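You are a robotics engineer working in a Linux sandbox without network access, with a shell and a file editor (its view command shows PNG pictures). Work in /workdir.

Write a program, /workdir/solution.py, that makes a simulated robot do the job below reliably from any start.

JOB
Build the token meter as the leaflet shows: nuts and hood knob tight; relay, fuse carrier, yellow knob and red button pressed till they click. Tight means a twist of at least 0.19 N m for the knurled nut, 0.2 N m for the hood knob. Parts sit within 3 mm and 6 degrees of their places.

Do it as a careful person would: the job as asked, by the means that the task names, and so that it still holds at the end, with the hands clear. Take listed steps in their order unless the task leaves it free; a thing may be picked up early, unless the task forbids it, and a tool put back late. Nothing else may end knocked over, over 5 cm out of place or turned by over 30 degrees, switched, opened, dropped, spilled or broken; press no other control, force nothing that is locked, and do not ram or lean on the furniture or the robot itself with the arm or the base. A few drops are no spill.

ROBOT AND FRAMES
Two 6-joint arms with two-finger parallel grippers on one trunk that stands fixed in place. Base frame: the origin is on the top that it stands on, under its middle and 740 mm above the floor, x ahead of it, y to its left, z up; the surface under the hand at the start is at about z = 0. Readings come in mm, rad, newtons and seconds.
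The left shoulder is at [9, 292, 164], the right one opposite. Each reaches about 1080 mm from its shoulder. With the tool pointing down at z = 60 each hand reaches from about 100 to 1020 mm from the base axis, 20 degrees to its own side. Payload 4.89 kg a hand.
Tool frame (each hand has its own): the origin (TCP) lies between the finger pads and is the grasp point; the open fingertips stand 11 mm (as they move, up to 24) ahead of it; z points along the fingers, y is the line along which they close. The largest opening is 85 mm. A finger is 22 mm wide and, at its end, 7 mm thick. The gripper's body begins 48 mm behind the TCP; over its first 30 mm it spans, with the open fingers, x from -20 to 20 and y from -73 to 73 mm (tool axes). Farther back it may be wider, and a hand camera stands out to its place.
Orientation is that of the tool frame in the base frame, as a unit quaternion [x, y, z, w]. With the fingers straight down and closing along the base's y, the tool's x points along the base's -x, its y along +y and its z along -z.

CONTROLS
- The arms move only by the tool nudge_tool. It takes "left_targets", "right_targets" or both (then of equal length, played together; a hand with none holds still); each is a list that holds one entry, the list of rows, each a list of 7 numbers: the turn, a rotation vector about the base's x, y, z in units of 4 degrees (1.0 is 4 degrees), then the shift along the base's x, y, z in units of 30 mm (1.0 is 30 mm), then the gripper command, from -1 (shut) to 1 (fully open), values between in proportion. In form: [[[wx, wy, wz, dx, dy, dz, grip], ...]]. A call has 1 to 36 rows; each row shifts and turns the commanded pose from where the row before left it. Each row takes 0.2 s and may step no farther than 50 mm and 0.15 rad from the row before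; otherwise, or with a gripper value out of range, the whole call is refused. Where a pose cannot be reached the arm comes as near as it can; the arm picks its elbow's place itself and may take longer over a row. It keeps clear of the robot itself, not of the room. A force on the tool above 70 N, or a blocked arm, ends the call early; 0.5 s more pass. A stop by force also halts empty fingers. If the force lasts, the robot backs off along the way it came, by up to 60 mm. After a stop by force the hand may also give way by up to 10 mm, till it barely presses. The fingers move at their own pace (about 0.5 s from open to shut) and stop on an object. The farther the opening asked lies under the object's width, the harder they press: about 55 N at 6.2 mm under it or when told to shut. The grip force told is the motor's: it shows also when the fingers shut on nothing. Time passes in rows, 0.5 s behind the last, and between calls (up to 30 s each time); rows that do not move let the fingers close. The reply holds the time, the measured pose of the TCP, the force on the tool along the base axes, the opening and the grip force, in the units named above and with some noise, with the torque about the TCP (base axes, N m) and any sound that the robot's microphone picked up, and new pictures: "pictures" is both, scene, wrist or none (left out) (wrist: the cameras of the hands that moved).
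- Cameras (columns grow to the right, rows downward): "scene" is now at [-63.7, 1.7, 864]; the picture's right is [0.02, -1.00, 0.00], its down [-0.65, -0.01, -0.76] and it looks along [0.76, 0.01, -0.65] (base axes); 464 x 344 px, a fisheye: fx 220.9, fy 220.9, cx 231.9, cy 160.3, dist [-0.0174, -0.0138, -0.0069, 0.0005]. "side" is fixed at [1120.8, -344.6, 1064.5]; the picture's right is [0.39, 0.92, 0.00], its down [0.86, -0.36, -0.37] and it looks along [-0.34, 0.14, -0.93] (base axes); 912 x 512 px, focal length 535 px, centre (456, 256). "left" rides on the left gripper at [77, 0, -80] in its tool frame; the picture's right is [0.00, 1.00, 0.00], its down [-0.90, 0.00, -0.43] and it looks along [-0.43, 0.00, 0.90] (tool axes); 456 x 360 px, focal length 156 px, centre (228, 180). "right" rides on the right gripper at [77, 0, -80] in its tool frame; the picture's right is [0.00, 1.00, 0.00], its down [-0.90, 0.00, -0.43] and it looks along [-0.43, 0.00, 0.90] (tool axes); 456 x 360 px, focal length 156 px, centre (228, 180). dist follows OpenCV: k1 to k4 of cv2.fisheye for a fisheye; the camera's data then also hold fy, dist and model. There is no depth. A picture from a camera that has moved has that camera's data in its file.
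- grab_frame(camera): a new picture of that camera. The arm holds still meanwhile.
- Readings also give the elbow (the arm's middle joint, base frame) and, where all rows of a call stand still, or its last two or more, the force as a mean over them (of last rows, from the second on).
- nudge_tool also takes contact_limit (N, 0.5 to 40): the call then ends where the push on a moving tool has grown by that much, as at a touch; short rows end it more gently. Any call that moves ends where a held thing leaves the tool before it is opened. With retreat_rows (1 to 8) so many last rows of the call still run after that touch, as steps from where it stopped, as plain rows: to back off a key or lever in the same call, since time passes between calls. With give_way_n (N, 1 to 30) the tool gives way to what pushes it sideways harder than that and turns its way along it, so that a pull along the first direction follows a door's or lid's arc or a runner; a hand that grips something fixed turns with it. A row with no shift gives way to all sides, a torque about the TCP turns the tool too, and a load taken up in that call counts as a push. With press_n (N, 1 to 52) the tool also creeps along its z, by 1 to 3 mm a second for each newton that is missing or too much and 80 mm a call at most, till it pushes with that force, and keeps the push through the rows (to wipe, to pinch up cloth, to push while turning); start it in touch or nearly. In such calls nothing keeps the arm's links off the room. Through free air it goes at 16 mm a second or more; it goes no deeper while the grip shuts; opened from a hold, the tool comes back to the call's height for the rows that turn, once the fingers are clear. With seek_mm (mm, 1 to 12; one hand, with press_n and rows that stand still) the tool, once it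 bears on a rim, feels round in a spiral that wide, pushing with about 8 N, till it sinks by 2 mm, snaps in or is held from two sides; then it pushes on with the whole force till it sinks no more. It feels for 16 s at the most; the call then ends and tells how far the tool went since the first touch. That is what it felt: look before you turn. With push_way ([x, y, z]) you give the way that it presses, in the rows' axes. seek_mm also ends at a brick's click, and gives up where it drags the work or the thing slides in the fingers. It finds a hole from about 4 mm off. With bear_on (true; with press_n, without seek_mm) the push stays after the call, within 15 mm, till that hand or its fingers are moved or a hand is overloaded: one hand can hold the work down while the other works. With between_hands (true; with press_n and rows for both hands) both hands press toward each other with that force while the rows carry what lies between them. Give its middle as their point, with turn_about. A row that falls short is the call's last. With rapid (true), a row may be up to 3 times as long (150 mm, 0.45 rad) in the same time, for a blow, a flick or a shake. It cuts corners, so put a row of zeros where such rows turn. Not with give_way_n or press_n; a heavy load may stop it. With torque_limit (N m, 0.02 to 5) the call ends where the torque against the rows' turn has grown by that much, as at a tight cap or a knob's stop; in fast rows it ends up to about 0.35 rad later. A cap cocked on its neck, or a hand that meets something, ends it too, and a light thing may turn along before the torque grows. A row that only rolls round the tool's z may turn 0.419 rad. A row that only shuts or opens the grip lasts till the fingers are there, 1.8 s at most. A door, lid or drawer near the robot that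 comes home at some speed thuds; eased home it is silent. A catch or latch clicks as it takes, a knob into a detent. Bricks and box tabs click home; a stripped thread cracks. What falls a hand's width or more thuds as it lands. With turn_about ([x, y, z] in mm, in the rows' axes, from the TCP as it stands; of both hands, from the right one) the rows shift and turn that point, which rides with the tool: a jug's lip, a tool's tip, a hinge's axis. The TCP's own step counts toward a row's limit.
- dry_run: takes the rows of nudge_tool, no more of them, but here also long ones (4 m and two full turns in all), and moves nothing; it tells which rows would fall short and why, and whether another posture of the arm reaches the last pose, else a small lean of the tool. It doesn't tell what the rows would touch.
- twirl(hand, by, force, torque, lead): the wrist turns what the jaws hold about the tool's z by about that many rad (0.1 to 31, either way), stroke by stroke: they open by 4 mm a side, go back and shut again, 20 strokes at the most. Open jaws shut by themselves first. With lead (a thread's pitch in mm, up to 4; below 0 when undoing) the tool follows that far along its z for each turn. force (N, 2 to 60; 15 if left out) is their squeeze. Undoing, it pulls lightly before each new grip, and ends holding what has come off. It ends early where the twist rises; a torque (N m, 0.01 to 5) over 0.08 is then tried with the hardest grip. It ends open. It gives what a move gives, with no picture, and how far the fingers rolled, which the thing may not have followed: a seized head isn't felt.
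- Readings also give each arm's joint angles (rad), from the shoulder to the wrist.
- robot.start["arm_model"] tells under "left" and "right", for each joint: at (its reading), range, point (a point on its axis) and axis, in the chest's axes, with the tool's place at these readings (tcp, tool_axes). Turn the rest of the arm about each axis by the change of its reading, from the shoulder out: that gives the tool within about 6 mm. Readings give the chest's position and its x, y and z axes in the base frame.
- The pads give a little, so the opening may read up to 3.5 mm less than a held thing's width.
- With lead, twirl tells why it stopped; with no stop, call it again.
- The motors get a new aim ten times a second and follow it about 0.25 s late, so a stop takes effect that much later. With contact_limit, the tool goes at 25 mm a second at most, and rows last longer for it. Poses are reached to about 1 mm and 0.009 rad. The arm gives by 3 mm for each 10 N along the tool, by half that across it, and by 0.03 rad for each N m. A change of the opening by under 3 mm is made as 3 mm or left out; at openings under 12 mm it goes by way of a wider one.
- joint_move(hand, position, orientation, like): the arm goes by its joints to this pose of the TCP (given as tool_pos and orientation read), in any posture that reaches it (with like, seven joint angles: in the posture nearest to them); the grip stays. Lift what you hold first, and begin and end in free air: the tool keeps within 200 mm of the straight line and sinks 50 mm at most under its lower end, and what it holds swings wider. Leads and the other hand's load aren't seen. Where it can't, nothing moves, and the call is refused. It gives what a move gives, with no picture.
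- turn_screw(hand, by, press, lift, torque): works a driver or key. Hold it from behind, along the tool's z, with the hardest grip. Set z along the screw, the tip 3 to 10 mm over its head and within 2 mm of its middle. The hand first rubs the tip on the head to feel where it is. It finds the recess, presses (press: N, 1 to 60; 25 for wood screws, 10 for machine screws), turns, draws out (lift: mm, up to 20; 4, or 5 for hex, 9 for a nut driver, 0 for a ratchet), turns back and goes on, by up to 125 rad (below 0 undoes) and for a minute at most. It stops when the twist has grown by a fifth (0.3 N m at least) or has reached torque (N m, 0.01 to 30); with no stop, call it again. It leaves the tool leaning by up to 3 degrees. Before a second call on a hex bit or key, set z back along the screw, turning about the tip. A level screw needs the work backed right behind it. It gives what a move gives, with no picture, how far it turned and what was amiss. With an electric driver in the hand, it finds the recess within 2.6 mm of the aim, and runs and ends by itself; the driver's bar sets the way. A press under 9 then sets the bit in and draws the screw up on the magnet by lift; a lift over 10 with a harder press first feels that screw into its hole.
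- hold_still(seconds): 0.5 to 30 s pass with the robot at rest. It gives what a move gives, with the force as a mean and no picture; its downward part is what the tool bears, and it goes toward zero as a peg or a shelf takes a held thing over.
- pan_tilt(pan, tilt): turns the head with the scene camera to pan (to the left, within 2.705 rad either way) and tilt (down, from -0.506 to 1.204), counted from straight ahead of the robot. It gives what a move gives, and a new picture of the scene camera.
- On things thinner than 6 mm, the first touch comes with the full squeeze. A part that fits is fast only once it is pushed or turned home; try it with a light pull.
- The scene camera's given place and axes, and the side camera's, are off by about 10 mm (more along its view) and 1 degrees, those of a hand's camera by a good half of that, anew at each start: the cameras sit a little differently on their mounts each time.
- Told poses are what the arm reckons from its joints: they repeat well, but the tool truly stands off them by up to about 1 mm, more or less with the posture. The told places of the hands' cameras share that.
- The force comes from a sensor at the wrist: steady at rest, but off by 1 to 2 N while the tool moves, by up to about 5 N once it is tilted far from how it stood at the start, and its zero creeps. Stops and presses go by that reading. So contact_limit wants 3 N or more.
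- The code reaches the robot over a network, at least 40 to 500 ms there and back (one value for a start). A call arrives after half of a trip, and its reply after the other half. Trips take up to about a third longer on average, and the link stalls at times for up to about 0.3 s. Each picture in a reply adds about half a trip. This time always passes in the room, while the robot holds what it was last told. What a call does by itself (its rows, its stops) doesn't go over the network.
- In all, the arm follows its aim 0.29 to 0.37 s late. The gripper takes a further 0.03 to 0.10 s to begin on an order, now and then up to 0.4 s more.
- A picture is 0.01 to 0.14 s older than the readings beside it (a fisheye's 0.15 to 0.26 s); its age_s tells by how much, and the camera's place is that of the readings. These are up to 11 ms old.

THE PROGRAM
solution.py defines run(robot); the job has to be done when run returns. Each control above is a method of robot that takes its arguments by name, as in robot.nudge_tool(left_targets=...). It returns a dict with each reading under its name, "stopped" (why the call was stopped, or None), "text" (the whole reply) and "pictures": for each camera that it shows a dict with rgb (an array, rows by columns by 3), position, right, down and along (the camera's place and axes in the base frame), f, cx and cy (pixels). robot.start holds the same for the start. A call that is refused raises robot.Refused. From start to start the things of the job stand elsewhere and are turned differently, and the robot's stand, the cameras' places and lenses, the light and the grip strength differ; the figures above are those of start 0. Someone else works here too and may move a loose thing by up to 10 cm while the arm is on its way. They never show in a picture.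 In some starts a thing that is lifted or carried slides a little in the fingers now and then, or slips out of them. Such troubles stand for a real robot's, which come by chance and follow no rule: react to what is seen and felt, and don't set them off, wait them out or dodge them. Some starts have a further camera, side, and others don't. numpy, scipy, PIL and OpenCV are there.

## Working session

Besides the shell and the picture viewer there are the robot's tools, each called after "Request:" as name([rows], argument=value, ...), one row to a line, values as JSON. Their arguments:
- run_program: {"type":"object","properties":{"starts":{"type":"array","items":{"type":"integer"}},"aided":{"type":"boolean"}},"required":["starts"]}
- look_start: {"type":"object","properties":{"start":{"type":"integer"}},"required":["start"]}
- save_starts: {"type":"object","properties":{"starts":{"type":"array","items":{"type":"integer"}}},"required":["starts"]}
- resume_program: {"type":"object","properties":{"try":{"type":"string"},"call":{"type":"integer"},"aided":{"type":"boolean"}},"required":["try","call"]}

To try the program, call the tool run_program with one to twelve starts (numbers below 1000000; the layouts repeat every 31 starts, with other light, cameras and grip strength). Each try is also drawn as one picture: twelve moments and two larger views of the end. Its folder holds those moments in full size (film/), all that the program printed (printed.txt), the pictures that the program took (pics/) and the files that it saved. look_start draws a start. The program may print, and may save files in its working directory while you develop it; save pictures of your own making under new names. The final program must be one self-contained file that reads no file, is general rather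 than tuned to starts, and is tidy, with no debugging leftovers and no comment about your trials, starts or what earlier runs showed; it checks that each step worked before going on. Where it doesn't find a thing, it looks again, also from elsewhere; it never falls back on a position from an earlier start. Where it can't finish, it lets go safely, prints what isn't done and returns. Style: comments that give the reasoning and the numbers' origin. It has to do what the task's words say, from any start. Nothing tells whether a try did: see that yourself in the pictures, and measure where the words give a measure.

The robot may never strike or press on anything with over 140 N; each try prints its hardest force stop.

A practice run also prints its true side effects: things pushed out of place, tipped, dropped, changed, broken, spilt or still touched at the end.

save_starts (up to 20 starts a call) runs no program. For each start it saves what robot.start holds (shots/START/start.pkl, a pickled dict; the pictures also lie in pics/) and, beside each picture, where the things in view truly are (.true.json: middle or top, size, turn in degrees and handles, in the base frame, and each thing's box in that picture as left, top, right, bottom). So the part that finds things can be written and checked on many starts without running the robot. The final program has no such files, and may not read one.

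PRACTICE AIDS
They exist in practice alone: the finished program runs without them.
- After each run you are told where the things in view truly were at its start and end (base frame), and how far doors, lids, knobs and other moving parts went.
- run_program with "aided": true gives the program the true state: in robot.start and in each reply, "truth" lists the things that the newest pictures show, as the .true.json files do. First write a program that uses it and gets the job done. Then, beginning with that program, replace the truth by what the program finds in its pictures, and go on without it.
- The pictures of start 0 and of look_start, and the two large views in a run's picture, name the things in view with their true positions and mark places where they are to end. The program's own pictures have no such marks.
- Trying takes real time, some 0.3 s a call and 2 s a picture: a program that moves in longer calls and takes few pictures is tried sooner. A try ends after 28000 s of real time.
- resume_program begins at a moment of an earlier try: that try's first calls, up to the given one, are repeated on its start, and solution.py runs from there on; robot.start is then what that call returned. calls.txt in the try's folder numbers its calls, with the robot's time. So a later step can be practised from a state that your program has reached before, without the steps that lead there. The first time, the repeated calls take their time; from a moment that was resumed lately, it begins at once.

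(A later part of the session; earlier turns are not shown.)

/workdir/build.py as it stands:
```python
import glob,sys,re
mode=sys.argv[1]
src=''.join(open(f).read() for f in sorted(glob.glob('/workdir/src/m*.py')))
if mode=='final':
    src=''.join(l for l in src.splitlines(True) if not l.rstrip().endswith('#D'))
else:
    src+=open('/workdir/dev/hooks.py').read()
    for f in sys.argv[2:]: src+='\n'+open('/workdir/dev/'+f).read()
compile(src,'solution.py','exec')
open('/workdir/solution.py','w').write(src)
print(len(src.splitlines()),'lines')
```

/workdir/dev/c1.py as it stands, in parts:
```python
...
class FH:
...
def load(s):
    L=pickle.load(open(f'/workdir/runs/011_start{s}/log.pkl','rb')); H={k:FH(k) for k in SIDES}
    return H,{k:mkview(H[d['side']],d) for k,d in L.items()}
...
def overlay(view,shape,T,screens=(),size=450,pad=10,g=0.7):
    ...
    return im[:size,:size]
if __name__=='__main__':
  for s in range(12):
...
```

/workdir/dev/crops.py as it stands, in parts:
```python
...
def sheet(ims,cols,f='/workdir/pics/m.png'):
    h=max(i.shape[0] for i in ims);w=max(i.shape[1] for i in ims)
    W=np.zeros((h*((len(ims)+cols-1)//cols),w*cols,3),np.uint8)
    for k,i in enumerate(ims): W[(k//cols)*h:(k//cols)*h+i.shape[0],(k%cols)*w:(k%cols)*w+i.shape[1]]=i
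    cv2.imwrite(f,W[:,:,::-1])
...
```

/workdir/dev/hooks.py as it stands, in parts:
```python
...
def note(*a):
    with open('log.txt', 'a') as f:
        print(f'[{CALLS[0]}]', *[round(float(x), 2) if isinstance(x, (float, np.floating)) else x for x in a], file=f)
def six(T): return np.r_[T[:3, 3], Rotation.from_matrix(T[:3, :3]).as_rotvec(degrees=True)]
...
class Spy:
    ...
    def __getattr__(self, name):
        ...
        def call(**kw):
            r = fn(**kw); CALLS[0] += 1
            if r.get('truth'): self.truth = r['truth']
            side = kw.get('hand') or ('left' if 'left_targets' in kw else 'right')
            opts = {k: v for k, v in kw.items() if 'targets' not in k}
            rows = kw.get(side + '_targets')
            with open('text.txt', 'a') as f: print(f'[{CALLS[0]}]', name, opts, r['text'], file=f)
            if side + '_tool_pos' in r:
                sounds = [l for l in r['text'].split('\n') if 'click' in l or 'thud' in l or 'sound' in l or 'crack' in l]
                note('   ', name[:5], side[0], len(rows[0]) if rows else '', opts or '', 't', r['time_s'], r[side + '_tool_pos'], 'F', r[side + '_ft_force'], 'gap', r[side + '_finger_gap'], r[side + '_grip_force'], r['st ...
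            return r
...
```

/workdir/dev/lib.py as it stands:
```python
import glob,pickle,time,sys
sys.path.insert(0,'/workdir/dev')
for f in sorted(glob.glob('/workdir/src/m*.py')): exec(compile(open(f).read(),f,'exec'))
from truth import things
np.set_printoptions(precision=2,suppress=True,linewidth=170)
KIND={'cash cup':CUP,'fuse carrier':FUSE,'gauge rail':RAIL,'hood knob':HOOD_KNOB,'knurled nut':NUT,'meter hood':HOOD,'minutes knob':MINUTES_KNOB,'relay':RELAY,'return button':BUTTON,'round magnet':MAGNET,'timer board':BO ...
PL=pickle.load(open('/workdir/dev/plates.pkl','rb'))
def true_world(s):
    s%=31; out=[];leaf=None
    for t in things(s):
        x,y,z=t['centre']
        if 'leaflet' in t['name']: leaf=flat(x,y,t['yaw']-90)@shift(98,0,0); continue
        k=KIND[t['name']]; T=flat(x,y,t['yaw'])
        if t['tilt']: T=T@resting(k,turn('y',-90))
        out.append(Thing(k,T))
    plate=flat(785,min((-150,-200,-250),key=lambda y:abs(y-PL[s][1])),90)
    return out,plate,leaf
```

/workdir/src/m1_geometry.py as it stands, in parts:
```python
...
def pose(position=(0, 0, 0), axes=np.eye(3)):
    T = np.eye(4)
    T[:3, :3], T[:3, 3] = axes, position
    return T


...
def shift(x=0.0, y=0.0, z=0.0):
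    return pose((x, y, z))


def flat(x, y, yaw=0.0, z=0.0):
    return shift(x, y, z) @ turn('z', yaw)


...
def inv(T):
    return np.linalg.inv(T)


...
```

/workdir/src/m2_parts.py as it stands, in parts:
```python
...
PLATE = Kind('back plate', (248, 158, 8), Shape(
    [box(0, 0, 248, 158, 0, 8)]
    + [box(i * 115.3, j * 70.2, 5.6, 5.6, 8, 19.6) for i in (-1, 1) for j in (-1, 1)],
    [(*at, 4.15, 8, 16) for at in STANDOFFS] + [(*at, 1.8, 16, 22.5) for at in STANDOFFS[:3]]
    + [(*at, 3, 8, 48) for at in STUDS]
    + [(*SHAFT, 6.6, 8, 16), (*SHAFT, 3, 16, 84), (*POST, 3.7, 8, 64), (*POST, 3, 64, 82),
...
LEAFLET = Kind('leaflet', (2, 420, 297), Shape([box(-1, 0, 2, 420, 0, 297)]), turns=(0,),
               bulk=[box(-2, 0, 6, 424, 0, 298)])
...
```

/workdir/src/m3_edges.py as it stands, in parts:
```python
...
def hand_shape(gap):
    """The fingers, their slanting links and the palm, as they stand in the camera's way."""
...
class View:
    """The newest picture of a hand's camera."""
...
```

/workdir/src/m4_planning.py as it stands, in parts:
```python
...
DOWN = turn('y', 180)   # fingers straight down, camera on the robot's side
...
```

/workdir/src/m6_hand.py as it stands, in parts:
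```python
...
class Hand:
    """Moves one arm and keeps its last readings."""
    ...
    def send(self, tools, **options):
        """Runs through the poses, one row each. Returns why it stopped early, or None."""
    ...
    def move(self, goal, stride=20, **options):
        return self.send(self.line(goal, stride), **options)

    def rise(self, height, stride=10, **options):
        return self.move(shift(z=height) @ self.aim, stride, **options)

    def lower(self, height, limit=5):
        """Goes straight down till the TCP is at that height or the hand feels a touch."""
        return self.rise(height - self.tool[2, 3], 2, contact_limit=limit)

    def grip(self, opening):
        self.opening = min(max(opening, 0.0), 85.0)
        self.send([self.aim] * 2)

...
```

```bash
cd /workdir; cut -c1-230 runs/012_start0/log.txt; echo; grep -v '    nudge' runs/012_start3/log.txt | cut -c1-420
```

```text
[1]     nudge r 5 {'pictures': 'wrist'} t 1.8 [588.1, -435.2, 399.6] F [0.7, -0.5, -0.2] gap 40.0 0.1  
[1] mount right [-1.59 -2.58 11.69  0.12 -0.21  0.69] 0.81
[2]     nudge l 3 {'pictures': 'wrist'} t 5.4 [555.4, 78.9, 400.2] F [-0.1, -0.2, -0.2] gap 40.4 0.2  
[2] mount left [ 0.23 -0.44  3.87  0.51  0.27  0.17] 0.76
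[3]     nudge l 12  t 10.7 [499.3, 449.4, 380.1] F [0.2, -0.6, 0.0] gap 85.2 0.1  
[4]     nudge r 14 {'pictures': 'wrist'} t 14.3 [830.0, -149.2, 180.0] F [0.4, -0.6, 0.6] gap 84.8 0.1  
[5]     nudge r 21 {'pictures': 'wrist'} t 19.5 [785.6, -95.6, 110.6] F [0.1, -0.6, -0.3] gap 84.8 0.0  
[6]     nudge r 36  t 27.6 [785.3, -204.0, 110.4] F [0.4, -0.3, 0.5] gap 84.8 0.1  
[7]     nudge r 1 {'pictures': 'wrist'} t 28.6 [785.4, -204.0, 110.5] F [0.5, -0.3, 0.4] gap 84.8 0.1  
[8]     nudge r 36  t 36.7 [749.6, -138.1, 160.5] F [0.7, -0.1, -1.1] gap 84.8 0.0  
[9]     nudge r 10 {'pictures': 'wrist'} t 39.6 [740.8, -123.4, 140.8] F [0.4, 0.1, -0.8] gap 84.8 0.1  
[9] plate [-0.49 -0.32 -0.39 -0.24 -0.01  0.05  0.16  0.48 -0.58] 0.81
[9] STEP 0 transformer
[9] plan transformer right 0 36 True [ 847. -331.    0.    0.    0.  103.] [ 825.6  -240.27    8.     -0.     -0.    -90.58]
[10]     nudge r 30 {'pictures': 'wrist'} t 46.8 [891.3, -328.9, 180.6] F [0.5, 0.6, -0.2] gap 84.8 0.1  
[11]     nudge r 35 {'pictures': 'wrist'} t 54.7 [782.1, -342.7, 84.5] F [1.4, 0.3, 0.1] gap 84.8 0.0  
[11] refine transformer [-0.26  0.23 -1.11 -0.24] 0.87
[12]     nudge r 11 {'pictures': 'wrist'} t 57.9 [845.4, -328.4, 74.7] F [-0.4, -0.1, -0.3] gap 66.0 0.2  
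[12] refine transformer [0.32 0.18 0.4  0.29] 0.66
[13]     nudge r 1  t 59.0 [845.4, -328.4, 74.9] F [0.1, 0.2, 0.0] gap 46.0 0.1  
[14]     nudge r 1  t 60.1 [846.4, -330.2, 74.9] F [0.4, 0.2, -0.2] gap 46.0 0.0  
[15]     nudge r 1  t 61.1 [846.2, -331.2, 74.6] F [0.8, 0.1, -0.3] gap 46.0 0.0  
[16]     nudge r 1  t 62.1 [846.6, -331.3, 73.7] F [0.4, 0.3, -0.5] gap 46.0 0.1  
[17]     nudge r 1  t 63.2 [846.4, -331.4, 74.8] F [0.8, 0.5, -0.5] gap 46.0 0.2  
[18]     nudge r 1  t 64.2 [847.4, -330.2, 74.8] F [0.8, 0.6, 0.2] gap 46.0 0.0  
[19]     nudge r 1  t 65.3 [846.5, -331.4, 73.6] F [0.3, 0.0, 0.1] gap 46.0 0.0  
[19] settle 5 [-0.09 -0.38 -0.81] 0.52
[20]     nudge r 20 {'contact_limit': 5} t 70.1 [846.6, -331.0, 34.1] F [1.2, -0.5, -0.8] gap 46.0 0.0  
[21]     nudge r 2  t 72.2 [846.5, -331.1, 34.2] F [0.9, -0.4, -0.1] gap 36.0 53.8  
[21] held [-0.21 -0.08  0.21  0.05  0.46  0.24]
[22]     nudge r 8  t 74.6 [846.3, -331.0, 73.6] F [0.0, -0.2, -2.0] gap 36.0 54.1  
[23]     nudge r 36  t 82.5 [824.0, -235.6, 122.6] F [1.1, -0.8, -0.4] gap 27.6 0.0 stopped in row 36 (right hand): the held thing left the tool; the commanded pose is now the measured one ['heard: thud']
[23] TROUBLE the right hand was stopped on its way: stopped in row 36 (right hand): the held thing left the tool; the commanded pose is now the measured one
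[23] Traceback (most recent call last):
  File "solution.py", line 1152, in run
    try: job.do(STEPS[k])
         ~~~~~~^^^^^^^^^^
  File "solution.py", line 1070, in do
    return self.insert(hand, thing, grasp, end, step)
           ~~~~~~~~~~~^^^^^^^^^^^^^^^^^^^^^^^^^^^^^^^
  File "solution.py", line 1026, in insert
    view = self.look_at_load(hand, thing, shift(z=step.entry) @ end @ grasp.tool)
  File "solution.py", line 998, in look_at_load
    view = self.look(hand, (shift(z=z) @ tool for z in range(12, 120, 8)), thing)
  File "solution.py", line 955, in look
    return hand.look(tool, room)
           ~~~~~~~~~^^^^^^^^^^^^
  File "solution.py", line 848, in look
    self.travel(goal, room, pictures='wrist')
    ~~~~~~~~~~~^^^^^^^^^^^^^^^^^^^^^^^^^^^^^^
  File "solution.py", line 845, in travel
    raise Trouble(f'the {self.side} hand was stopped on its way: {stopped}')
<run_path>.Trouble: the right hand was stopped on its way: stopped in row 36 (right hand): the held thing left the tool; the commanded pose is now the measured one


[1] mount right [-2.72  5.57 -1.75  0.18  0.08  0.42] 0.7
[2] mount left [-6.72  3.41  9.1   0.11  0.07  0.53] 0.72
[9] plate [ 0.52 -0.94 -0.37 -0.32 -0.06 -0.01  0.22 -0.37  0.03] 0.73
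[9] STEP 0 transformer
[9] plan transformer right 0 36 True [ 867. -540.    0.    0.    0.   18.] [ 827.4  -239.76    8.      0.      0.    -89.97]
[11] refine transformer [ 0.35 -0.65 -0.43 -0.22] 0.78
[12] refine transformer [-0.09  0.04  0.07 -0.47] 0.74
[15] settle 2 [-0.03  0.1  -0.16] 0.24
[17] held [ 0.27 -0.52  0.06  0.16 -0.02 -0.18]
[19] in hand transformer [-1.61 -0.02  2.38  0.05  1.28  0.06] 0.55
[19] meter [-0.52  0.27 -0.02  0.3 ] 0.63 [ 785.09 -150.3     0.3     0.      0.     90.  ]
[26] settle 5 [-0.41 -0.61 -0.37] 0.16
[27] lowered [ 0.29 -0.81 -0.57]
[30] meter [ 0.25 -0.15 -0.18  0.1 ] 0.72 [ 785.24 -150.04    0.39    0.      0.     89.82]
[30] fitted transformer [-0.05  0.06 -3.03  0.48  0.81  0.31] 0.78
[30] STEP 1 timer board
[30] plan timer board right 0 41 True [ 729. -417.    0.    0.    0.   52.] [ 745.02 -219.92   16.39    0.      0.     89.82]
[32] refine timer board [ 0.19  0.07 -0.62 -0.71] 0.7
[33] refine timer board [ 0.04 -0.04  0.   -0.3 ] 0.72
[40] settle 5 [-0.42  0.3   0.79] 0.47
[42] held [-0.07  0.32 -0.49  0.48 -0.32  0.18]
[44] in hand timer board [-0.56  0.33 -0.01 -0.34 -0.46  0.19] 0.53
[44] meter [-0.04 -0.24  0.18  0.13] 0.54 [ 785.48 -150.08    0.53    0.      0.     90.  ]
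[46] settle 1 [0.1  0.08 0.28] 0.23
[47] lowered [-0.3   0.28 -0.62]
[50] meter [ 0.02  0.01  0.08 -0.07] 0.6 [ 785.47 -150.06    0.46    0.      0.     90.08]
[50] fitted timer board [ 1.05 -0.46 -1.17  1.24  0.8  -0.11] 0.75
[50] STEP 2 relay
[50] plan relay right 0 32.0 False [ 667.52 -336.87   10.    -10.99  -89.51  -10.99] [ 700.   -324.     10.     69.28  -69.28   69.28]
[52] refine relay [-0.43 -0.49  0.3   0.07] 0.47
[53] refine relay [-0.   -0.07 -0.49 -0.45] 0.63
[60] settle 5 [-0.06 -0.14  0.92] 0.12
[62] held [-1.24  0.22 -0.39  0.02  0.07  0.09]
[64] in hand relay [-1.18  0.44  0.07 -0.1   1.49  0.1 ] 0.61
[65] set down -0.57
[67] plan relay right 45 26.0 False [ 700.   -324.     10.     69.28  -69.28   69.28] [ 730. -340.    0.   -0.   -0.  -90.]
[69] refine relay [ 0.23  0.26 -0.09  0.15] 0.65
[70] refine relay [0.07 0.02 0.14 0.2 ] 0.51
[74] settle 3 [ 0.21  0.12 -0.14] 0.34
[76] held [-0.55  0.56 -0.04  0.17  0.15  0.14]
[79] in hand relay [-0.17  0.04  0.27 -0.12  2.6   0.13] 0.69
[80] set down -0.46
[82] plan relay right 0 20 True [ 730. -340.    0.   -0.   -0.  -90.] [ 827.54 -195.      8.46    0.      0.    -89.92]
[83] MOVED {'name': 'relay', 'centre': [728.0, -337.0, 16.0], 'size': [20.0, 26.0, 32.0], 'yaw': -90.0, 'tilt': 0, 'foot_top_z': [0.0, 32.0]} [ 730. -340.   16.]
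[83] plan relay right 0 20 True [ 728. -337.    0.    0.    0.  -90.] [ 827.54 -195.      8.46    0.      0.    -89.92]
[85] refine relay [ 0.52  0.31  0.1  -0.01] 0.79
[86] refine relay [-0.34  0.1  -0.18  0.09] 0.79
[93] settle 5 [ 0.29  0.08 -0.22] 0.66
[95] held [-0.18 -0.45  0.02 -0.34  0.34  0.25]
[97] in hand relay [-0.22 -0.09 -0.18  0.    1.06  0.02] 0.77
[97] meter [ 0.14 -0.02 -0.03 -0.31] 0.56 [ 785.5  -149.92    0.15    0.      0.     90.06]
[99] settle 1 [ 0.21 -0.12 -0.56] 0.24
[100] lowered [-0.49 -0.62  8.54]
[101] sought [-1.69 -2.22  3.24]  the first touch: [-1.3, -1.5, -4.2]
chest position: [-0.0, 0.0, 164.0]
chest axes: [[1.0, 0.0001, 0.0], [-0.0001, 1.0, 0.0], [0.0, 0.0, 1.0]]
head pan, tilt: [-0.216, 0.407]
stopped in row 3 (right hand): it sank and bears again, or is held from two sides; the commanded pose is now the measured one
[104] meter [-0.03  0.25 -0.14 -0.51] 0.67 [ 785.25 -149.95   -0.36    0.      0.     89.91]
[104] fitted relay [ 0.89 -0.61  4.54  0.39  0.52  0.02] 0.96
[104] STEP 3 fuse carrier
[104] plan fuse carrier right 0 24.0 False [ 911.28 -330.05    6.    109.16  -31.3   109.16] [ 887.5  -327.01    6.     46.72  -80.93   46.72]
[106] refine fuse carrier [-0.07  0.21  0.01 -0.02] 0.85
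[107] refine fuse carrier [-0.13  0.09  0.43 -0.13] 0.8
[114] settle 5 [-0.79 -0.06  0.09] 0.21
[116] held [-0.83  0.01  0.59  0.13  0.14 -0.08]
[118] in hand fuse carrier [ 0.76 -0.27 -1.5   0.01 -0.12 -0.  ] 0.51
[119] set down -0.26
[121] plan fuse carrier right 38 24.0 False [ 887.5  -327.01    6.     46.72  -80.93   46.72] [ 700. -310.    0.   -0.   -0.  -90.]
[123] refine fuse carrier [-0.17 -0.36 -0.39  0.07] 0.99
[124] refine fuse carrier [ 0.17 -0.06 -0.16  0.25] 0.97
[131] settle 5 [-0.68 -0.13  0.21] 0.14
[133] held [-1.13  0.13 -0.39  0.03  0.44 -0.02]
[136] in hand fuse carrier [ 0.77 -0.14 -0.25  0.07  1.04 -0.12] 0.72
[137] set down -0.07
[139] plan fuse carrier right 0 12 True [ 700. -310.    0.   -0.   -0.  -90.] [ 827.24 -158.01    7.64   -0.     -0.    -90.09]
[141] refine fuse carrier [-0.68  0.58  0.07  0.04] 0.81
[142] refine fuse carrier [-0.19  0.01 -0.14 -0.06] 0.87
[149] settle 5 [0.21 0.23 0.06] 0.38
[151] held [-0.21 -0.19  0.13 -0.11 -0.23  0.28]
[153] in hand fuse carrier [-0.17 -0.05  0.28 -0.01  1.54 -0.02] 0.75
[153] meter [-0.12 -0.06  0.14  0.17] 0.57 [ 785.31 -150.07   -0.19    0.      0.     90.06]
[160] settle 5 [-0.41  0.33  0.03] 0.42
[161] lowered [-0.21 -0.67  6.63]
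[162] sought [-0.21 -0.77  0.53] -0.1, -0.3, -5.7]
chest position: [-0.0, 0.0, 164.0]
chest axes: [[1.0, 0.0001, 0.0001], [-0.0001, 1.0, 0.0], [-0.0001, 0.0, 1.0]]
head pan, tilt: [-0.216, 0.407]
heard: snap
stopped in row 3 (right hand): it sank and bears again, or is held from two sides; the commanded pose is now the measured one
[165] meter [ 0.17 -0.05 -0.06 -0.22] 0.62 [ 785.36 -149.91   -0.41    0.      0.     90.  ]
[165] fitted fuse carrier [ 0.29 -0.7   0.56 -1.04  0.03 -0.22] 1.0
[165] STEP 4 token track
[165] plan token track right -15 20 False [ 981. -433.    0.    0.    0.   73.] [ 910. -310.    0.    0.    0.   60.]
[167] refine token track [-0.36  0.22 -0.25  0.47] 0.87
[168] refine token track [ 0.05 -0.08  0.12  0.56] 0.91
[171] settle 2 [ 0.23 -0.06  0.17] 0.14
[173] held [-0.12  0.07 -1.06 -0.15  0.13 -0.1 ]
[175] in hand token track [ 1.01  0.19 -0.16  0.06 -0.48  0.03] 0.9
[176] set down 0.38
[178] plan token track right 0 42 True [ 910. -310.    0.    0.    0.   60.] [747.36 -94.91   7.59   0.     0.    90.  ]
[180] refine token track [-0.66 -0.02  0.05  0.48] 0.94
[181] refine token track [0.17 0.17 0.02 0.53] 0.95
[188] settle 5 [-0.52 -0.15 -0.7 ] 0.14
[190] held [ 0.11 -0.24  0.5  -0.06 -0.1   0.07]
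[192] in hand token track [-0.14  0.14  0.37 -0.08 -0.41 -0.06] 0.94
[192] meter [-0.33 -0.59 -0.09  0.17] 0.47 [ 785.95 -150.23   -0.24    0.      0.     89.91]
[199] settle 5 [-0.24 -0.42 -0.43] 0.51
[200] lowered [ 0.06 -0.12  0.67]
[203] meter [0.15 0.22 0.07 0.39] 0.61 [ 785.74 -150.08    0.15    0.      0.     89.97]
[203] fitted token track [-0.02 -0.26  0.24 -0.04 -0.5  -0.37] 0.94
[203] STEP 5 magnet
[203] plan magnet right -25 14 False [944. -56.   0.   0.   0. 124.] [790.  20.   0.   0.   0.  90.]
[205] refine magnet [ 0.2   0.13  0.01 -0.13] 0.73
[206] refine magnet [ 0.13 -0.31  0.01 -0.25] 0.74
[213] settle 5 [ 0.42 -0.7  -0.62] 0.4
[215] held [0.84 0.14 0.42 0.04 0.22 0.33]
[217] in hand magnet [-1.    0.36 -0.34 -0.1  -0.39  0.05] 0.49
[218] set down 0.45
[220] plan magnet right 0 14 True [790.  20.   0.   0.   0.  90.] [738.77 -83.06  14.15   0.     0.    89.97]
[222] refine magnet [ 1.15  0.31  0.   -0.07] 0.95
[223] refine magnet [ 0.01 -0.01  0.01 -0.12] 0.83
[228] settle 4 [-0.19 -0.16 -0.06] 0.15
[230] held [-0.29 -0.24 -0.44  0.08  0.08  0.09]
[232] in hand magnet [-0.53 -0.07  1.07  0.02 -4.03  0.  ] 0.45
[232] meter [ 0.13 -0.15 -0.   -0.02] 0.61 [ 785.89 -149.95    0.13    0.      0.     89.97]
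[234] settle 1 [-0.03  0.14 -0.45] 0.13
[235] lowered [-0.13  0.24 -1.65]
[238] meter [ 0.05 -0.11 -0.05  0.11] 0.69 [ 786.01 -149.9     0.24    0.      0.     89.92]
[238] fitted magnet [-0.39 -0.25 -2.27  0.12 -0.11  0.  ] 1.0
[238] STEP 6 gauge rail
[238] plan gauge rail right 0 12 True [ 663. -150.    0.   -0.   -0. -104.] [ 760.07 -101.87   20.24    0.      0.     89.92]
[240] refine gauge rail [-0.7   0.07 -1.21 -0.01] 0.86
[241] refine gauge rail [0.06 0.09 0.44 0.1 ] 0.91
[248] settle 5 [ 0.2  -0.18 -0.3 ] 0.49
[250] held [-0.08 -0.7   0.3  -0.18  0.14  0.35]
[253] in hand gauge rail [-1.94  0.07  1.44  0.03 -1.3  -0.02] 0.95
[253] meter [-0.02  0.1   0.12  0.18] 0.54 [ 785.91 -149.92    0.42    0.      0.     90.04]
[260] settle 5 [ 0.02 -0.04  0.09] 0.12
[261] lowered [ 0.62  0.36 -0.21]
[264] meter [ 0.62  0.52 -0.37 -0.63] 0.62 [ 785.39 -149.3    -0.22    0.      0.     89.67]
[264] fitted gauge rail [ 0.58 -0.73 -2.3   0.26 -0.47  0.24] 0.78
```

View /workdir/runs/012_start3/film.png

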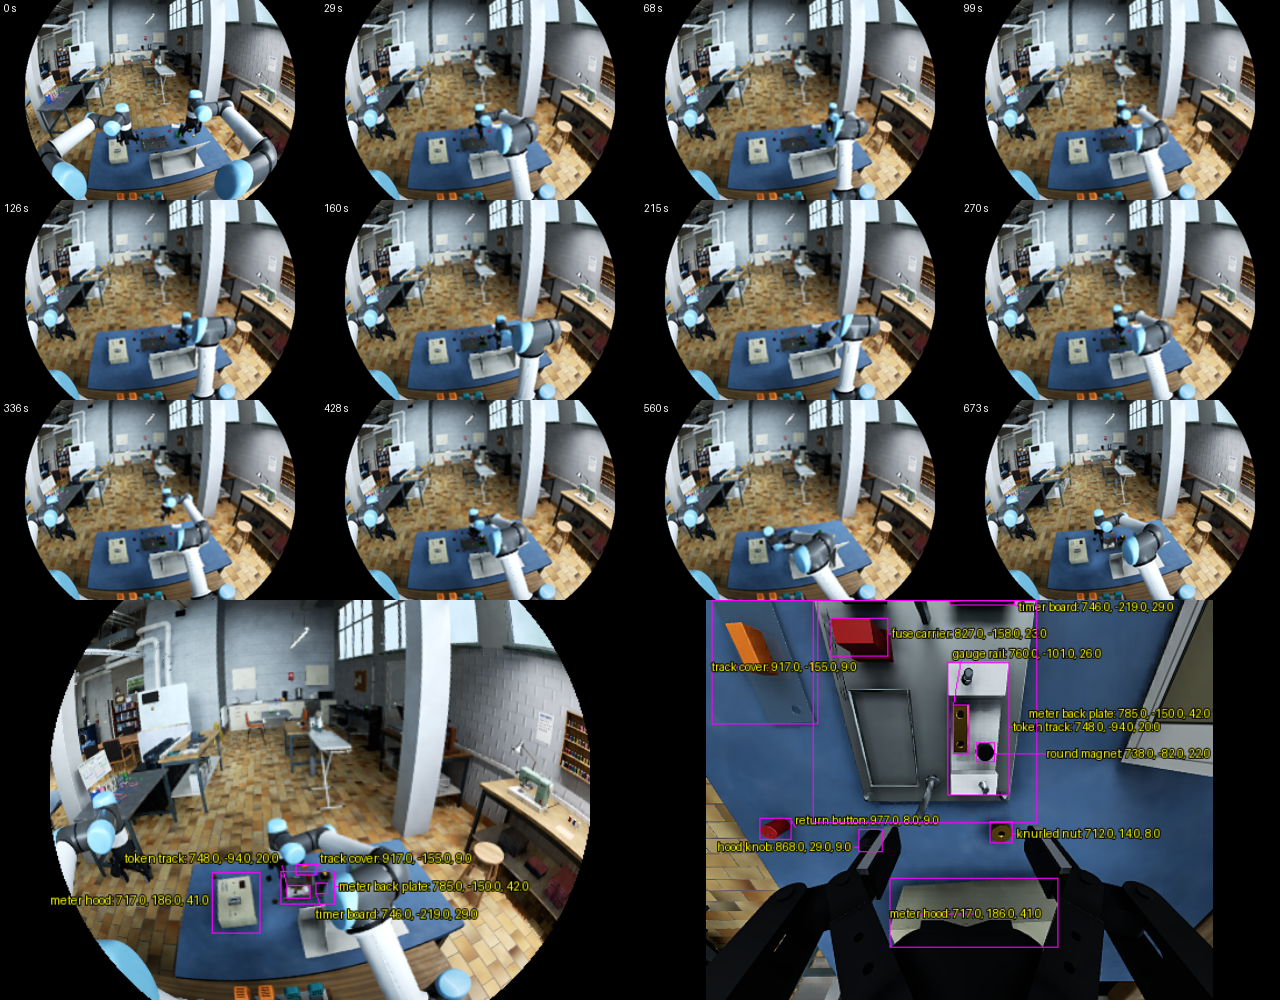

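```bash
cd /workdir && export OMP_NUM_THREADS=1 OPENBLAS_NUM_THREADS=1 && awk '/^\[101\]/,/^\[102\]/' runs/012_start3/text.txt | cut -c1-200; grep -E '^\[(9[89]|10[0-3]|16[0-3]|2[0-8])\]     ' runs/012_start3/log.txt | cut -c1-260
cat > dev/sv.py <<'E'
from c1 import *
KN={k.name:k for k in [*KIND.values(),PLATE,LEAFLET]}
def views(run):
    out=[]; f=open(f'/workdir/runs/{run}/views.pkl','rb')
    while True:
        try: d=pickle.load(f)
        except EOFError: break
        v=View.__new__(View); v.rgb=cv2.imdecode(d['png'],1).astype(np.float32); v.focal=d['f']; v.centre=np.array([228.,180.]); v.told=d['told']
        v.hand=FH(d['side']); v.hand.mount=d['mount']; v.tool=d['tool']; v.gap=d['gap']; v.fingers=hand_shape(v.gap); v.d=d; out.append(v)
    return out
if __name__=='__main__':
    ims=[]
    for r in sys.argv[2:]:
      for v in views(r):
        if v.d['tag'] in sys.argv[1].split(','):
            im=overlay(v,KN[v.d['kind']].shape,v.d['pose'],[(v.tool,v.fingers)],300,14).copy()
            cv2.putText(im,f"{v.d['call']} {v.d['tag']}",(2,12),0,.45,(255,255,0)); ims.append(im)
    sheet(ims,6)
E
cd dev && python3 sv.py held,fitted 012_start3
```

```text
[101] nudge_tool {'press_n': 40, 'seek_mm': 3} time_s: 282.7
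left_tool_pos: [500.5, 450.0, 379.6]
left_orientation: [0.0, 1.0, 0.0, -0.001]
left_ft_force: [0.4, -0.4, 0.6]
left_mean force: [0.27, -0.18, 0.37]
left_moment: [0.05, 0.07, 0.04]
left_finger_gap: 85.1
left_grip_force: 0.0
left_joint angles: [-0.375, -0.164, 0.0, 1.635, 1.471, 1.571, -0.375]
left_elbow: [-2.1, 388.0, 583.1]
right_tool_pos: [826.3, -197.1, 54.7]
right_orientation: [-0.001, 1.0, 0.017, 0.016]
right_ft_force: [-0.7, 0.1, 0.1]
right_mean force: [-0.92, -0.41, 9.82]
right_moment: [-0.14, -0.27, 0.02]
right_finger_gap: 20.0
right_grip_force: 50.8
right_joint angles: [0.105, 0.841, 0.0, 1.134, 2.011, 1.541, 0.105]
right_elbow: [374.0, -380.1, 447.0]
right joints allow a turn about the tool's z of: [2.967, -3.142]
the right tool went since the first touch: [-1.3, -1.5, -4.2]
chest position: [-0.0, 0.0, 164.0]
chest axes: [[1.0, 0.0001, 0.0], [-0.0001, 1.0, 0.0], [0.0, 0.0, 1.0]]
head pan, tilt: [-0.216, 0.407]
stopped in row 3 (right hand): it sank and bears again, or is held from two sides; the commanded pose is now the measured one
[102] nudge_tool {} time_s: 284.9
[20]     nudge r 4  t 81.6 [828.1, -238.2, 53.8] F [-0.6, 0.1, -0.9] gap 36.0 57.0  
[21]     nudge r 1  t 82.9 [827.9, -240.1, 54.9] F [-0.6, 0.3, -1.2] gap 36.0 57.0  
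[22]     nudge r 1  t 84.1 [827.3, -241.1, 54.2] F [-0.6, 0.5, -1.4] gap 36.0 57.4  
[23]     nudge r 1  t 85.2 [827.4, -240.1, 54.4] F [-0.3, 0.1, -1.3] gap 36.0 57.6  
[24]     nudge r 1  t 86.4 [827.5, -239.9, 54.4] F [-0.8, 0.1, -1.3] gap 36.0 57.3  
[25]     nudge r 1  t 87.6 [827.5, -240.0, 54.5] F [-0.6, 0.1, -1.5] gap 36.0 57.3  
[26]     nudge r 1  t 88.8 [827.2, -240.9, 54.0] F [-0.5, 0.4, -1.5] gap 36.0 56.8  
[27]     nudge r 8 {'contact_limit': 5} t 91.5 [827.9, -241.1, 41.8] F [-0.2, -0.2, 0.1] gap 36.0 57.2 stopped in row 8 (right hand): the force on the tool changed by as much as was asked; the commanded pose now lies on the row's line, as far along as the tool
[28]     nudge r 2  t 93.1 [827.9, -241.1, 41.7] F [-0.2, 0.0, -0.1] gap 43.2 0.0  
[98]     nudge r 4  t 272.2 [827.0, -195.8, 62.4] F [-0.4, 0.0, 0.0] gap 20.0 51.5  
[99]     nudge r 1  t 273.4 [828.2, -195.0, 62.9] F [-0.5, 0.2, 0.1] gap 20.0 51.2  
[100]     nudge r 8 {'contact_limit': 5} t 275.0 [827.5, -195.5, 60.0] F [-1.1, -0.6, -0.4] gap 20.0 50.9 stopped in row 3 (right hand): the force on the tool changed by as much as was asked; the commanded pose now lies on the row's line, as far along as the t
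[101]     nudge r 3 {'press_n': 40, 'seek_mm': 3} t 282.7 [826.3, -197.1, 54.7] F [-0.7, 0.1, 0.1] gap 20.0 50.8 stopped in row 3 (right hand): it sank and bears again, or is held from two sides; the commanded pose is now the measured one 
[102]     nudge r 2  t 284.9 [826.3, -197.1, 54.6] F [-0.8, 0.0, 0.4] gap 26.8 0.1  
[103]     nudge r 9  t 287.6 [826.3, -197.0, 95.5] F [-0.1, -0.1, -0.2] gap 26.8 0.1  
[160]     nudge r 1  t 418.9 [827.1, -157.7, 60.2] F [-0.7, 0.1, 0.3] gap 12.1 45.6  
[161]     nudge r 9 {'contact_limit': 5} t 421.1 [827.3, -158.7, 54.8] F [-0.3, 0.0, -0.8] gap 12.1 45.9 stopped in row 6 (right hand): the force on the tool changed by as much as was asked; the commanded pose now lies on the row's line, as far along as the to
[162]     nudge r 3 {'press_n': 40, 'seek_mm': 3} t 428.2 [827.3, -158.8, 48.7] F [-2.0, 0.8, 2.6] gap 12.1 45.8 stopped in row 3 (right hand): it sank and bears again, or is held from two sides; the commanded pose is now the measured one 
[163]     nudge r 2  t 429.8 [827.1, -158.8, 47.7] F [-0.6, 0.1, 0.2] gap 18.7 0.0  
```

View /workdir/pics/m.png

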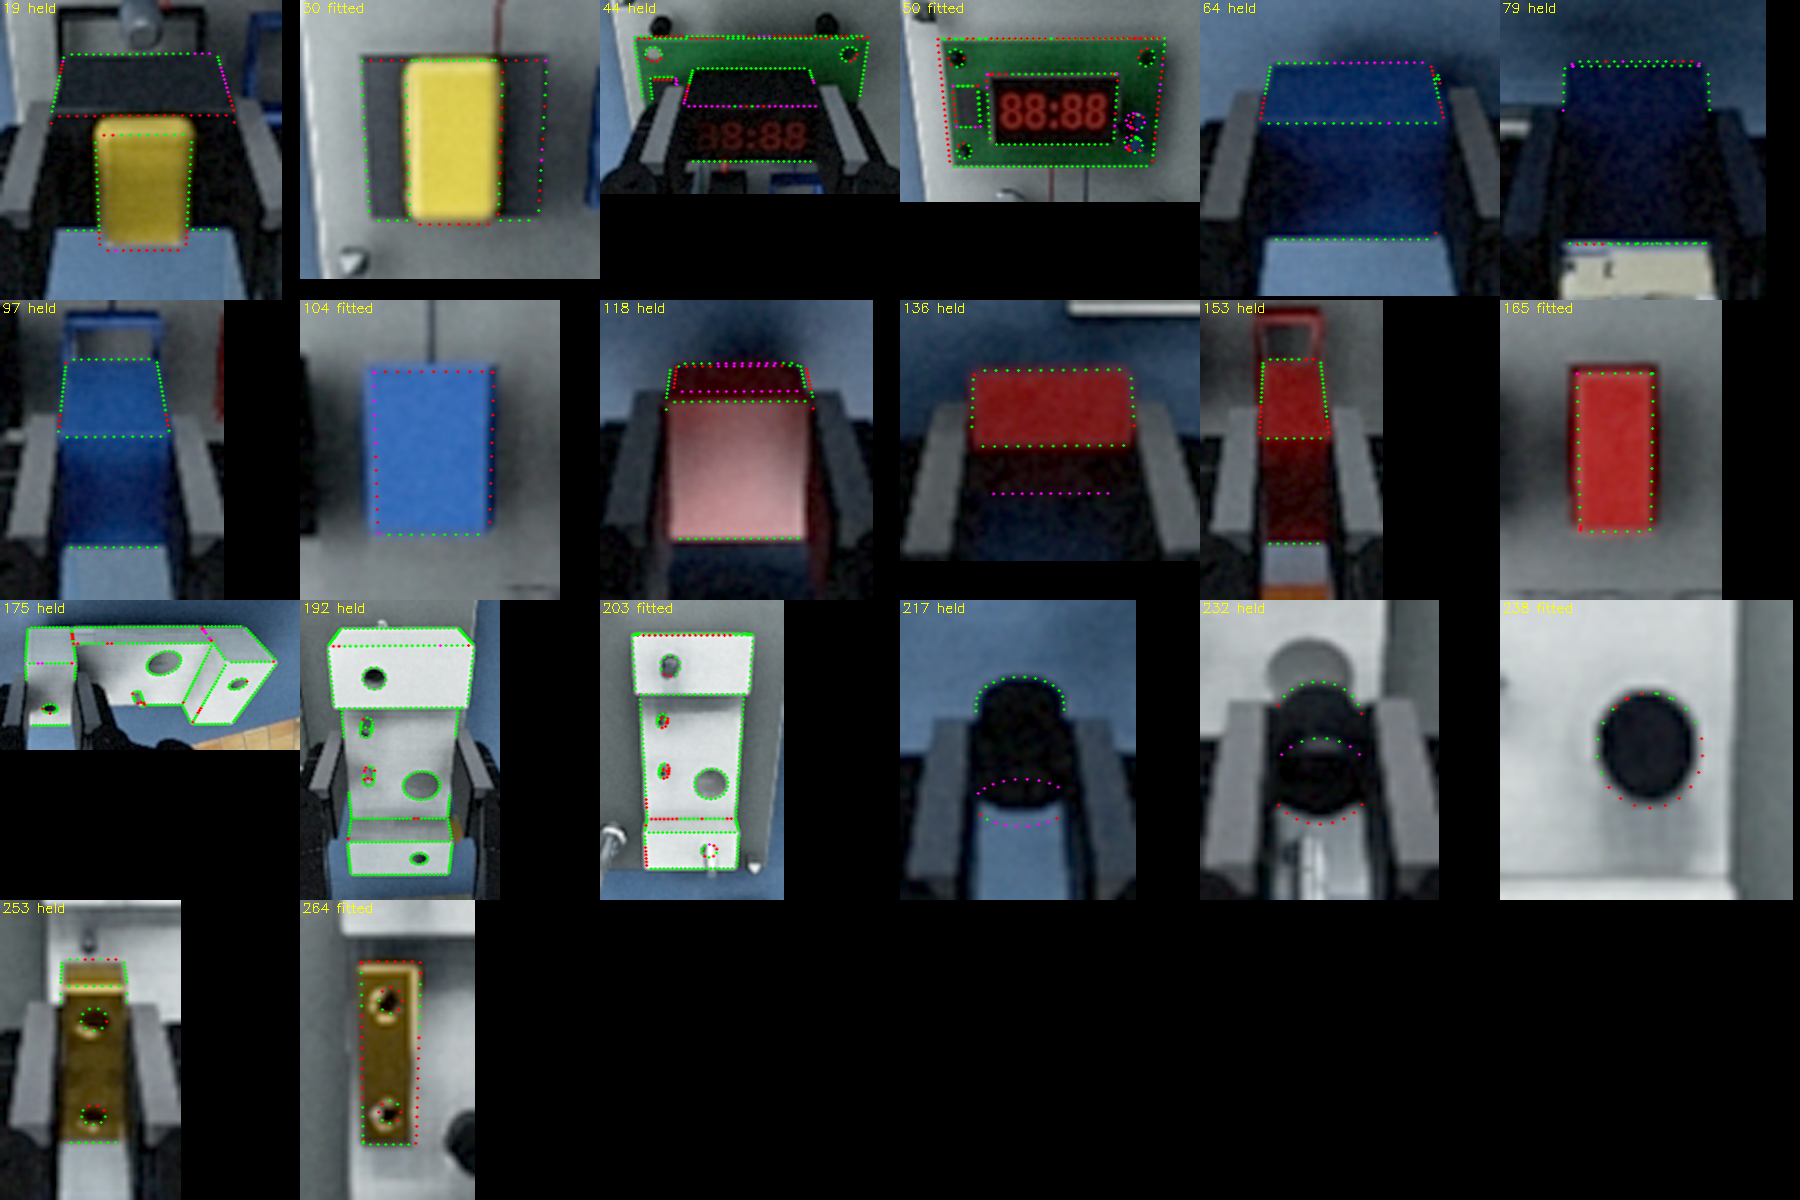

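```bash
cd /workdir
sed -i "s/if 'click' in l or 'thud' in l or 'sound' in l or 'crack' in l/if 'heard' in l or 'first touch' in l or 'rolled' in l/; s/r\['stopped'\] or ''/(r['stopped'] or '').split(': ',1)[-1].split(';')[0]/" dev/hooks.py
cat > dev/x1.py <<'E'
def run(robot):
    robot=Spy(robot); h=Hand(robot,'right'); h.opening=12
    base=pose((827.4,-194.8,64),(flat(0,0,0)@DOWN)[:3,:3])
    h.move(base,5)
    out=[]
    for k in range(12):
        g=shift(0.2*k,0.2*k,0)@base
        h.send([shift(-4,-4,4)@g]*2+[shift(-2,-2,2)@g,g]); out.append(six(inv(g)@h.tool))
    note('repeat\n',np.array(out))
    out=[]
    for dx,dy in ((0,0),(0,1),(0,-1),(0,2),(0,-2),(1,0),(-1,0),(2,0),(-2,0)):
        g=shift(dx,dy,0)@base; h.move(g,5); h.lower(50,5); out.append([dx,dy,*(h.tool-base)[:2,3],h.tool[2,3],*h.force]); h.rise(8,4)
    note('probe\n',np.array(out))
    h.move(base,5); h.lower(50,5); out=[]
    for k in range(22):
        s=h.rise(-1,1); out.append([h.aim[2,3],*six(inv(base)@h.tool),*h.force,'heard' in h.reply['text']])
        if s or h.force[2]>50: break
    note('push\n',np.array(out))
    h.rise(10); h.grip(28); h.rise(40)
E
python3 build.py dev x1.py
```

```text
1128 lines
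```

Request:
resume_program(try="012_start3", call=98, aided=true)

```text
start 3: the program ran to its end; ended at 373 s after 67 calls; force stops 0; side effects: none; picture: runs/013_start3/film.png
truly, at the start (base frame, mm): timer board middle [729.0, -417.0, 13.0], turned 52.0 degrees; transformer middle [867.0, -540.0, 16.0], turned 18.0 degrees; token track middle [981.0, -433.0, 12.0], turned 73.0 degrees; gauge rail middle [663.0, -150.0, 6.0], turned -104.0 degrees; round magnet middle [944.0, -56.0, 9.0], turned 124.0 degrees; track cover middle [917.0, -155.0, 9.0], turned 92.0 degrees; cash cup middle [840.0, -412.0, 20.0], turned 144.0 degrees; meter hood middle [717.0, 186.0, 41.0], turned -175.0 degrees; relay middle [652.0, -333.0, 10.0], turned -14.0 degrees; fuse carrier middle [924.0, -338.0, 6.0], turned 148.0 degrees; knurled nut middle [912.0, 313.0, 8.0], turned -81.0 degrees; knurled nut middle [712.0, 14.0, 8.0], turned -137.0 degrees; hood knob middle [868.0, 29.0, 9.0], turned 123.0 degrees; minutes knob middle [777.0, -549.0, 9.0], turned 13.0 degrees; return button middle [977.0, 8.0, 9.0], turned -160.0 degrees; meter leaflet middle [501.0, -279.0, 133.0], turned 90.0 degrees
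truly, at the end (base frame, mm): timer board middle [746.0, -219.0, 29.0], turned 90.0 degrees; transformer middle [827.0, -240.0, 24.0], turned -90.0 degrees; token track middle [981.0, -433.0, 12.0], turned 73.0 degrees; gauge rail middle [663.0, -150.0, 6.0], turned -104.0 degrees; round magnet middle [944.0, -56.0, 9.0], turned 124.0 degrees; track cover middle [917.0, -155.0, 9.0], turned 92.0 degrees; cash cup middle [840.0, -412.0, 20.0], turned 144.0 degrees; meter hood middle [717.0, 186.0, 41.0], turned -175.0 degrees; relay middle [827.0, -195.0, 24.0], turned -90.0 degrees; fuse carrier middle [924.0, -338.0, 6.0], turned 148.0 degrees; knurled nut middle [912.0, 313.0, 8.0], turned -81.0 degrees; knurled nut middle [712.0, 14.0, 8.0], turned -137.0 degrees; hood knob middle [868.0, 29.0, 9.0], turned 123.0 degrees; minutes knob middle [777.0, -549.0, 9.0], turned 13.0 degrees; return button middle [977.0, 8.0, 9.0], turned -160.0 degrees; meter back plate middle [785.0, -150.0, 42.0], turned 90.0 degrees
```

```bash
cd /workdir && grep -v '    nudge' runs/013_start3/log.txt | cut -c1-200; grep heard runs/013_start3/log.txt
```

```text
[13] repeat
 [[ 0.1  -1.    0.3  -0.    0.34 -0.23]
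 [-0.1  -0.1   0.8  -0.    0.34 -0.23]
 [ 0.   -0.4   0.4  -0.    0.34 -0.23]
 [-0.1  -0.4   0.7  -0.    0.34 -0.23]
 [-0.1  -0.8  -0.1  -0.    0.34 -0.23]
 [ 0.1  -1.    0.3  -0.    0.34 -0.23]
 [ 0.1  -0.2  -0.1  -0.    0.34 -0.23]
 [ 0.   -0.6   0.3  -0.    0.34 -0.23]
 [ 0.1  -0.8   0.4  -0.    0.34 -0.23]
 [-0.2  -0.8   0.7  -0.    0.34 -0.23]
 [-0.3  -0.2  -0.2  -0.    0.34 -0.23]
 [ 0.   -0.8   0.2  -0.    0.34 -0.23]]
[40] probe
 [[ 0.   0.   0.6 -0.8 59.1 -0.7  0.  -0.3]
 [ 0.   1.   0.2 -0.5 58.9 -1.5 -2.8  0.6]
 [ 0.  -1.  -0.3 -0.5 59.1  1.3 -2.2  0.3]
 [ 0.   2.  -0.5  3.2 60.4 -1.1 -0.1  0.8]
 [ 0.  -2.   0.7 -1.  59.6 -0.8  0.3  0.1]
 [ 1.   0.   0.5 -0.8 59.  -1.   0.3  0.5]
 [-1.   0.  -0.3 -0.4 59.   0.  -0.1  0.2]
 [ 2.   0.   0.4 -0.4 59.3  0.   0.2  0.2]
 [-2.   0.  -0.2 -0.7 59.1  1.9 -2.4  0.2]]
[64] push
 [[57.8   0.1  -0.4   5.2   0.23 -0.11 -0.    0.7  -4.4   0.4   0.  ]
 [56.8   0.1  -0.3   5.2   0.23 -0.11 -0.    0.2  -4.4   2.3   0.  ]
 [55.8   0.1  -0.3   5.2   0.23 -0.11 -0.   -0.7  -4.9   4.2   0.  ]
 [54.8   0.1  -0.3   5.2   0.23 -0.11 -0.   -1.2  -4.8   6.1   0.  ]
 [53.8   0.1  -0.4   5.3  -0.   -0.11 -0.11 -0.6  -3.1   7.8   0.  ]
 [52.8   0.   -0.3   5.6   0.23 -0.11 -0.   -1.9  -5.1   8.9   0.  ]
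 [51.8   0.3  -0.4   5.9   0.11 -0.11 -0.   -1.8  -3.6  11.1   0.  ]
 [50.8   0.2  -0.3   5.9   0.23 -0.11 -0.   -2.9  -5.1  11.5   0.  ]
 [49.8   0.2  -0.3   6.    0.23 -0.11 -0.   -3.7  -5.5  13.7   0.  ]
 [48.8   0.2  -0.3   6.4   0.23 -0.11 -0.   -4.5  -5.6  15.5   0.  ]
 [47.8   0.2  -0.4   6.4   0.11 -0.11 -0.11 -3.9  -3.7  17.4   0.  ]
 [46.8   0.   -0.5   7.1   0.23 -0.11 -0.   -4.8  -5.4  18.    0.  ]
 [45.8   0.   -0.6   7.1   0.11 -0.11 -0.   -4.3  -3.7  19.3   0.  ]
 [44.8  -0.1  -0.4   7.2   0.23 -0.11 -0.   -5.8  -5.6  21.3   0.  ]
 [43.8   0.   -0.3   7.5   0.11 -0.11 -0.11 -5.3  -3.8  22.3   0.  ]
 [42.8  -0.1  -0.2   7.5   0.23  0.   -0.   -7.2  -5.7  24.9   0.  ]
 [41.8  -0.1  -0.3   7.6   0.11 -0.11 -0.11 -6.9  -4.1  26.8   0.  ]
 [40.8  -0.1  -0.3   7.6   0.11 -0.11 -0.11 -6.6  -4.   26.6   0.  ]
 [39.8   0.   -0.2   9.5   0.11 -0.11 -0.11 -6.2  -3.8  25.9   0.  ]
 [38.8   0.2  -0.2  12.7  -0.   -0.11 -0.11 -5.5  -3.6  22.9   1.  ]
 [37.8   0.2  -0.2  12.7  -0.   -0.11 -0.11 -6.1  -4.1  25.2   0.  ]
 [36.8   0.2  -0.2  12.7  -0.   -0.11 -0.11 -4.7  -6.7  26.9   0.  ]]
[62]     nudge r 1  t 365.4 [827.2, -195.0, 51.3] F [-5.5, -3.6, 22.9] gap 20.0 51.3  ['heard: snap']
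```

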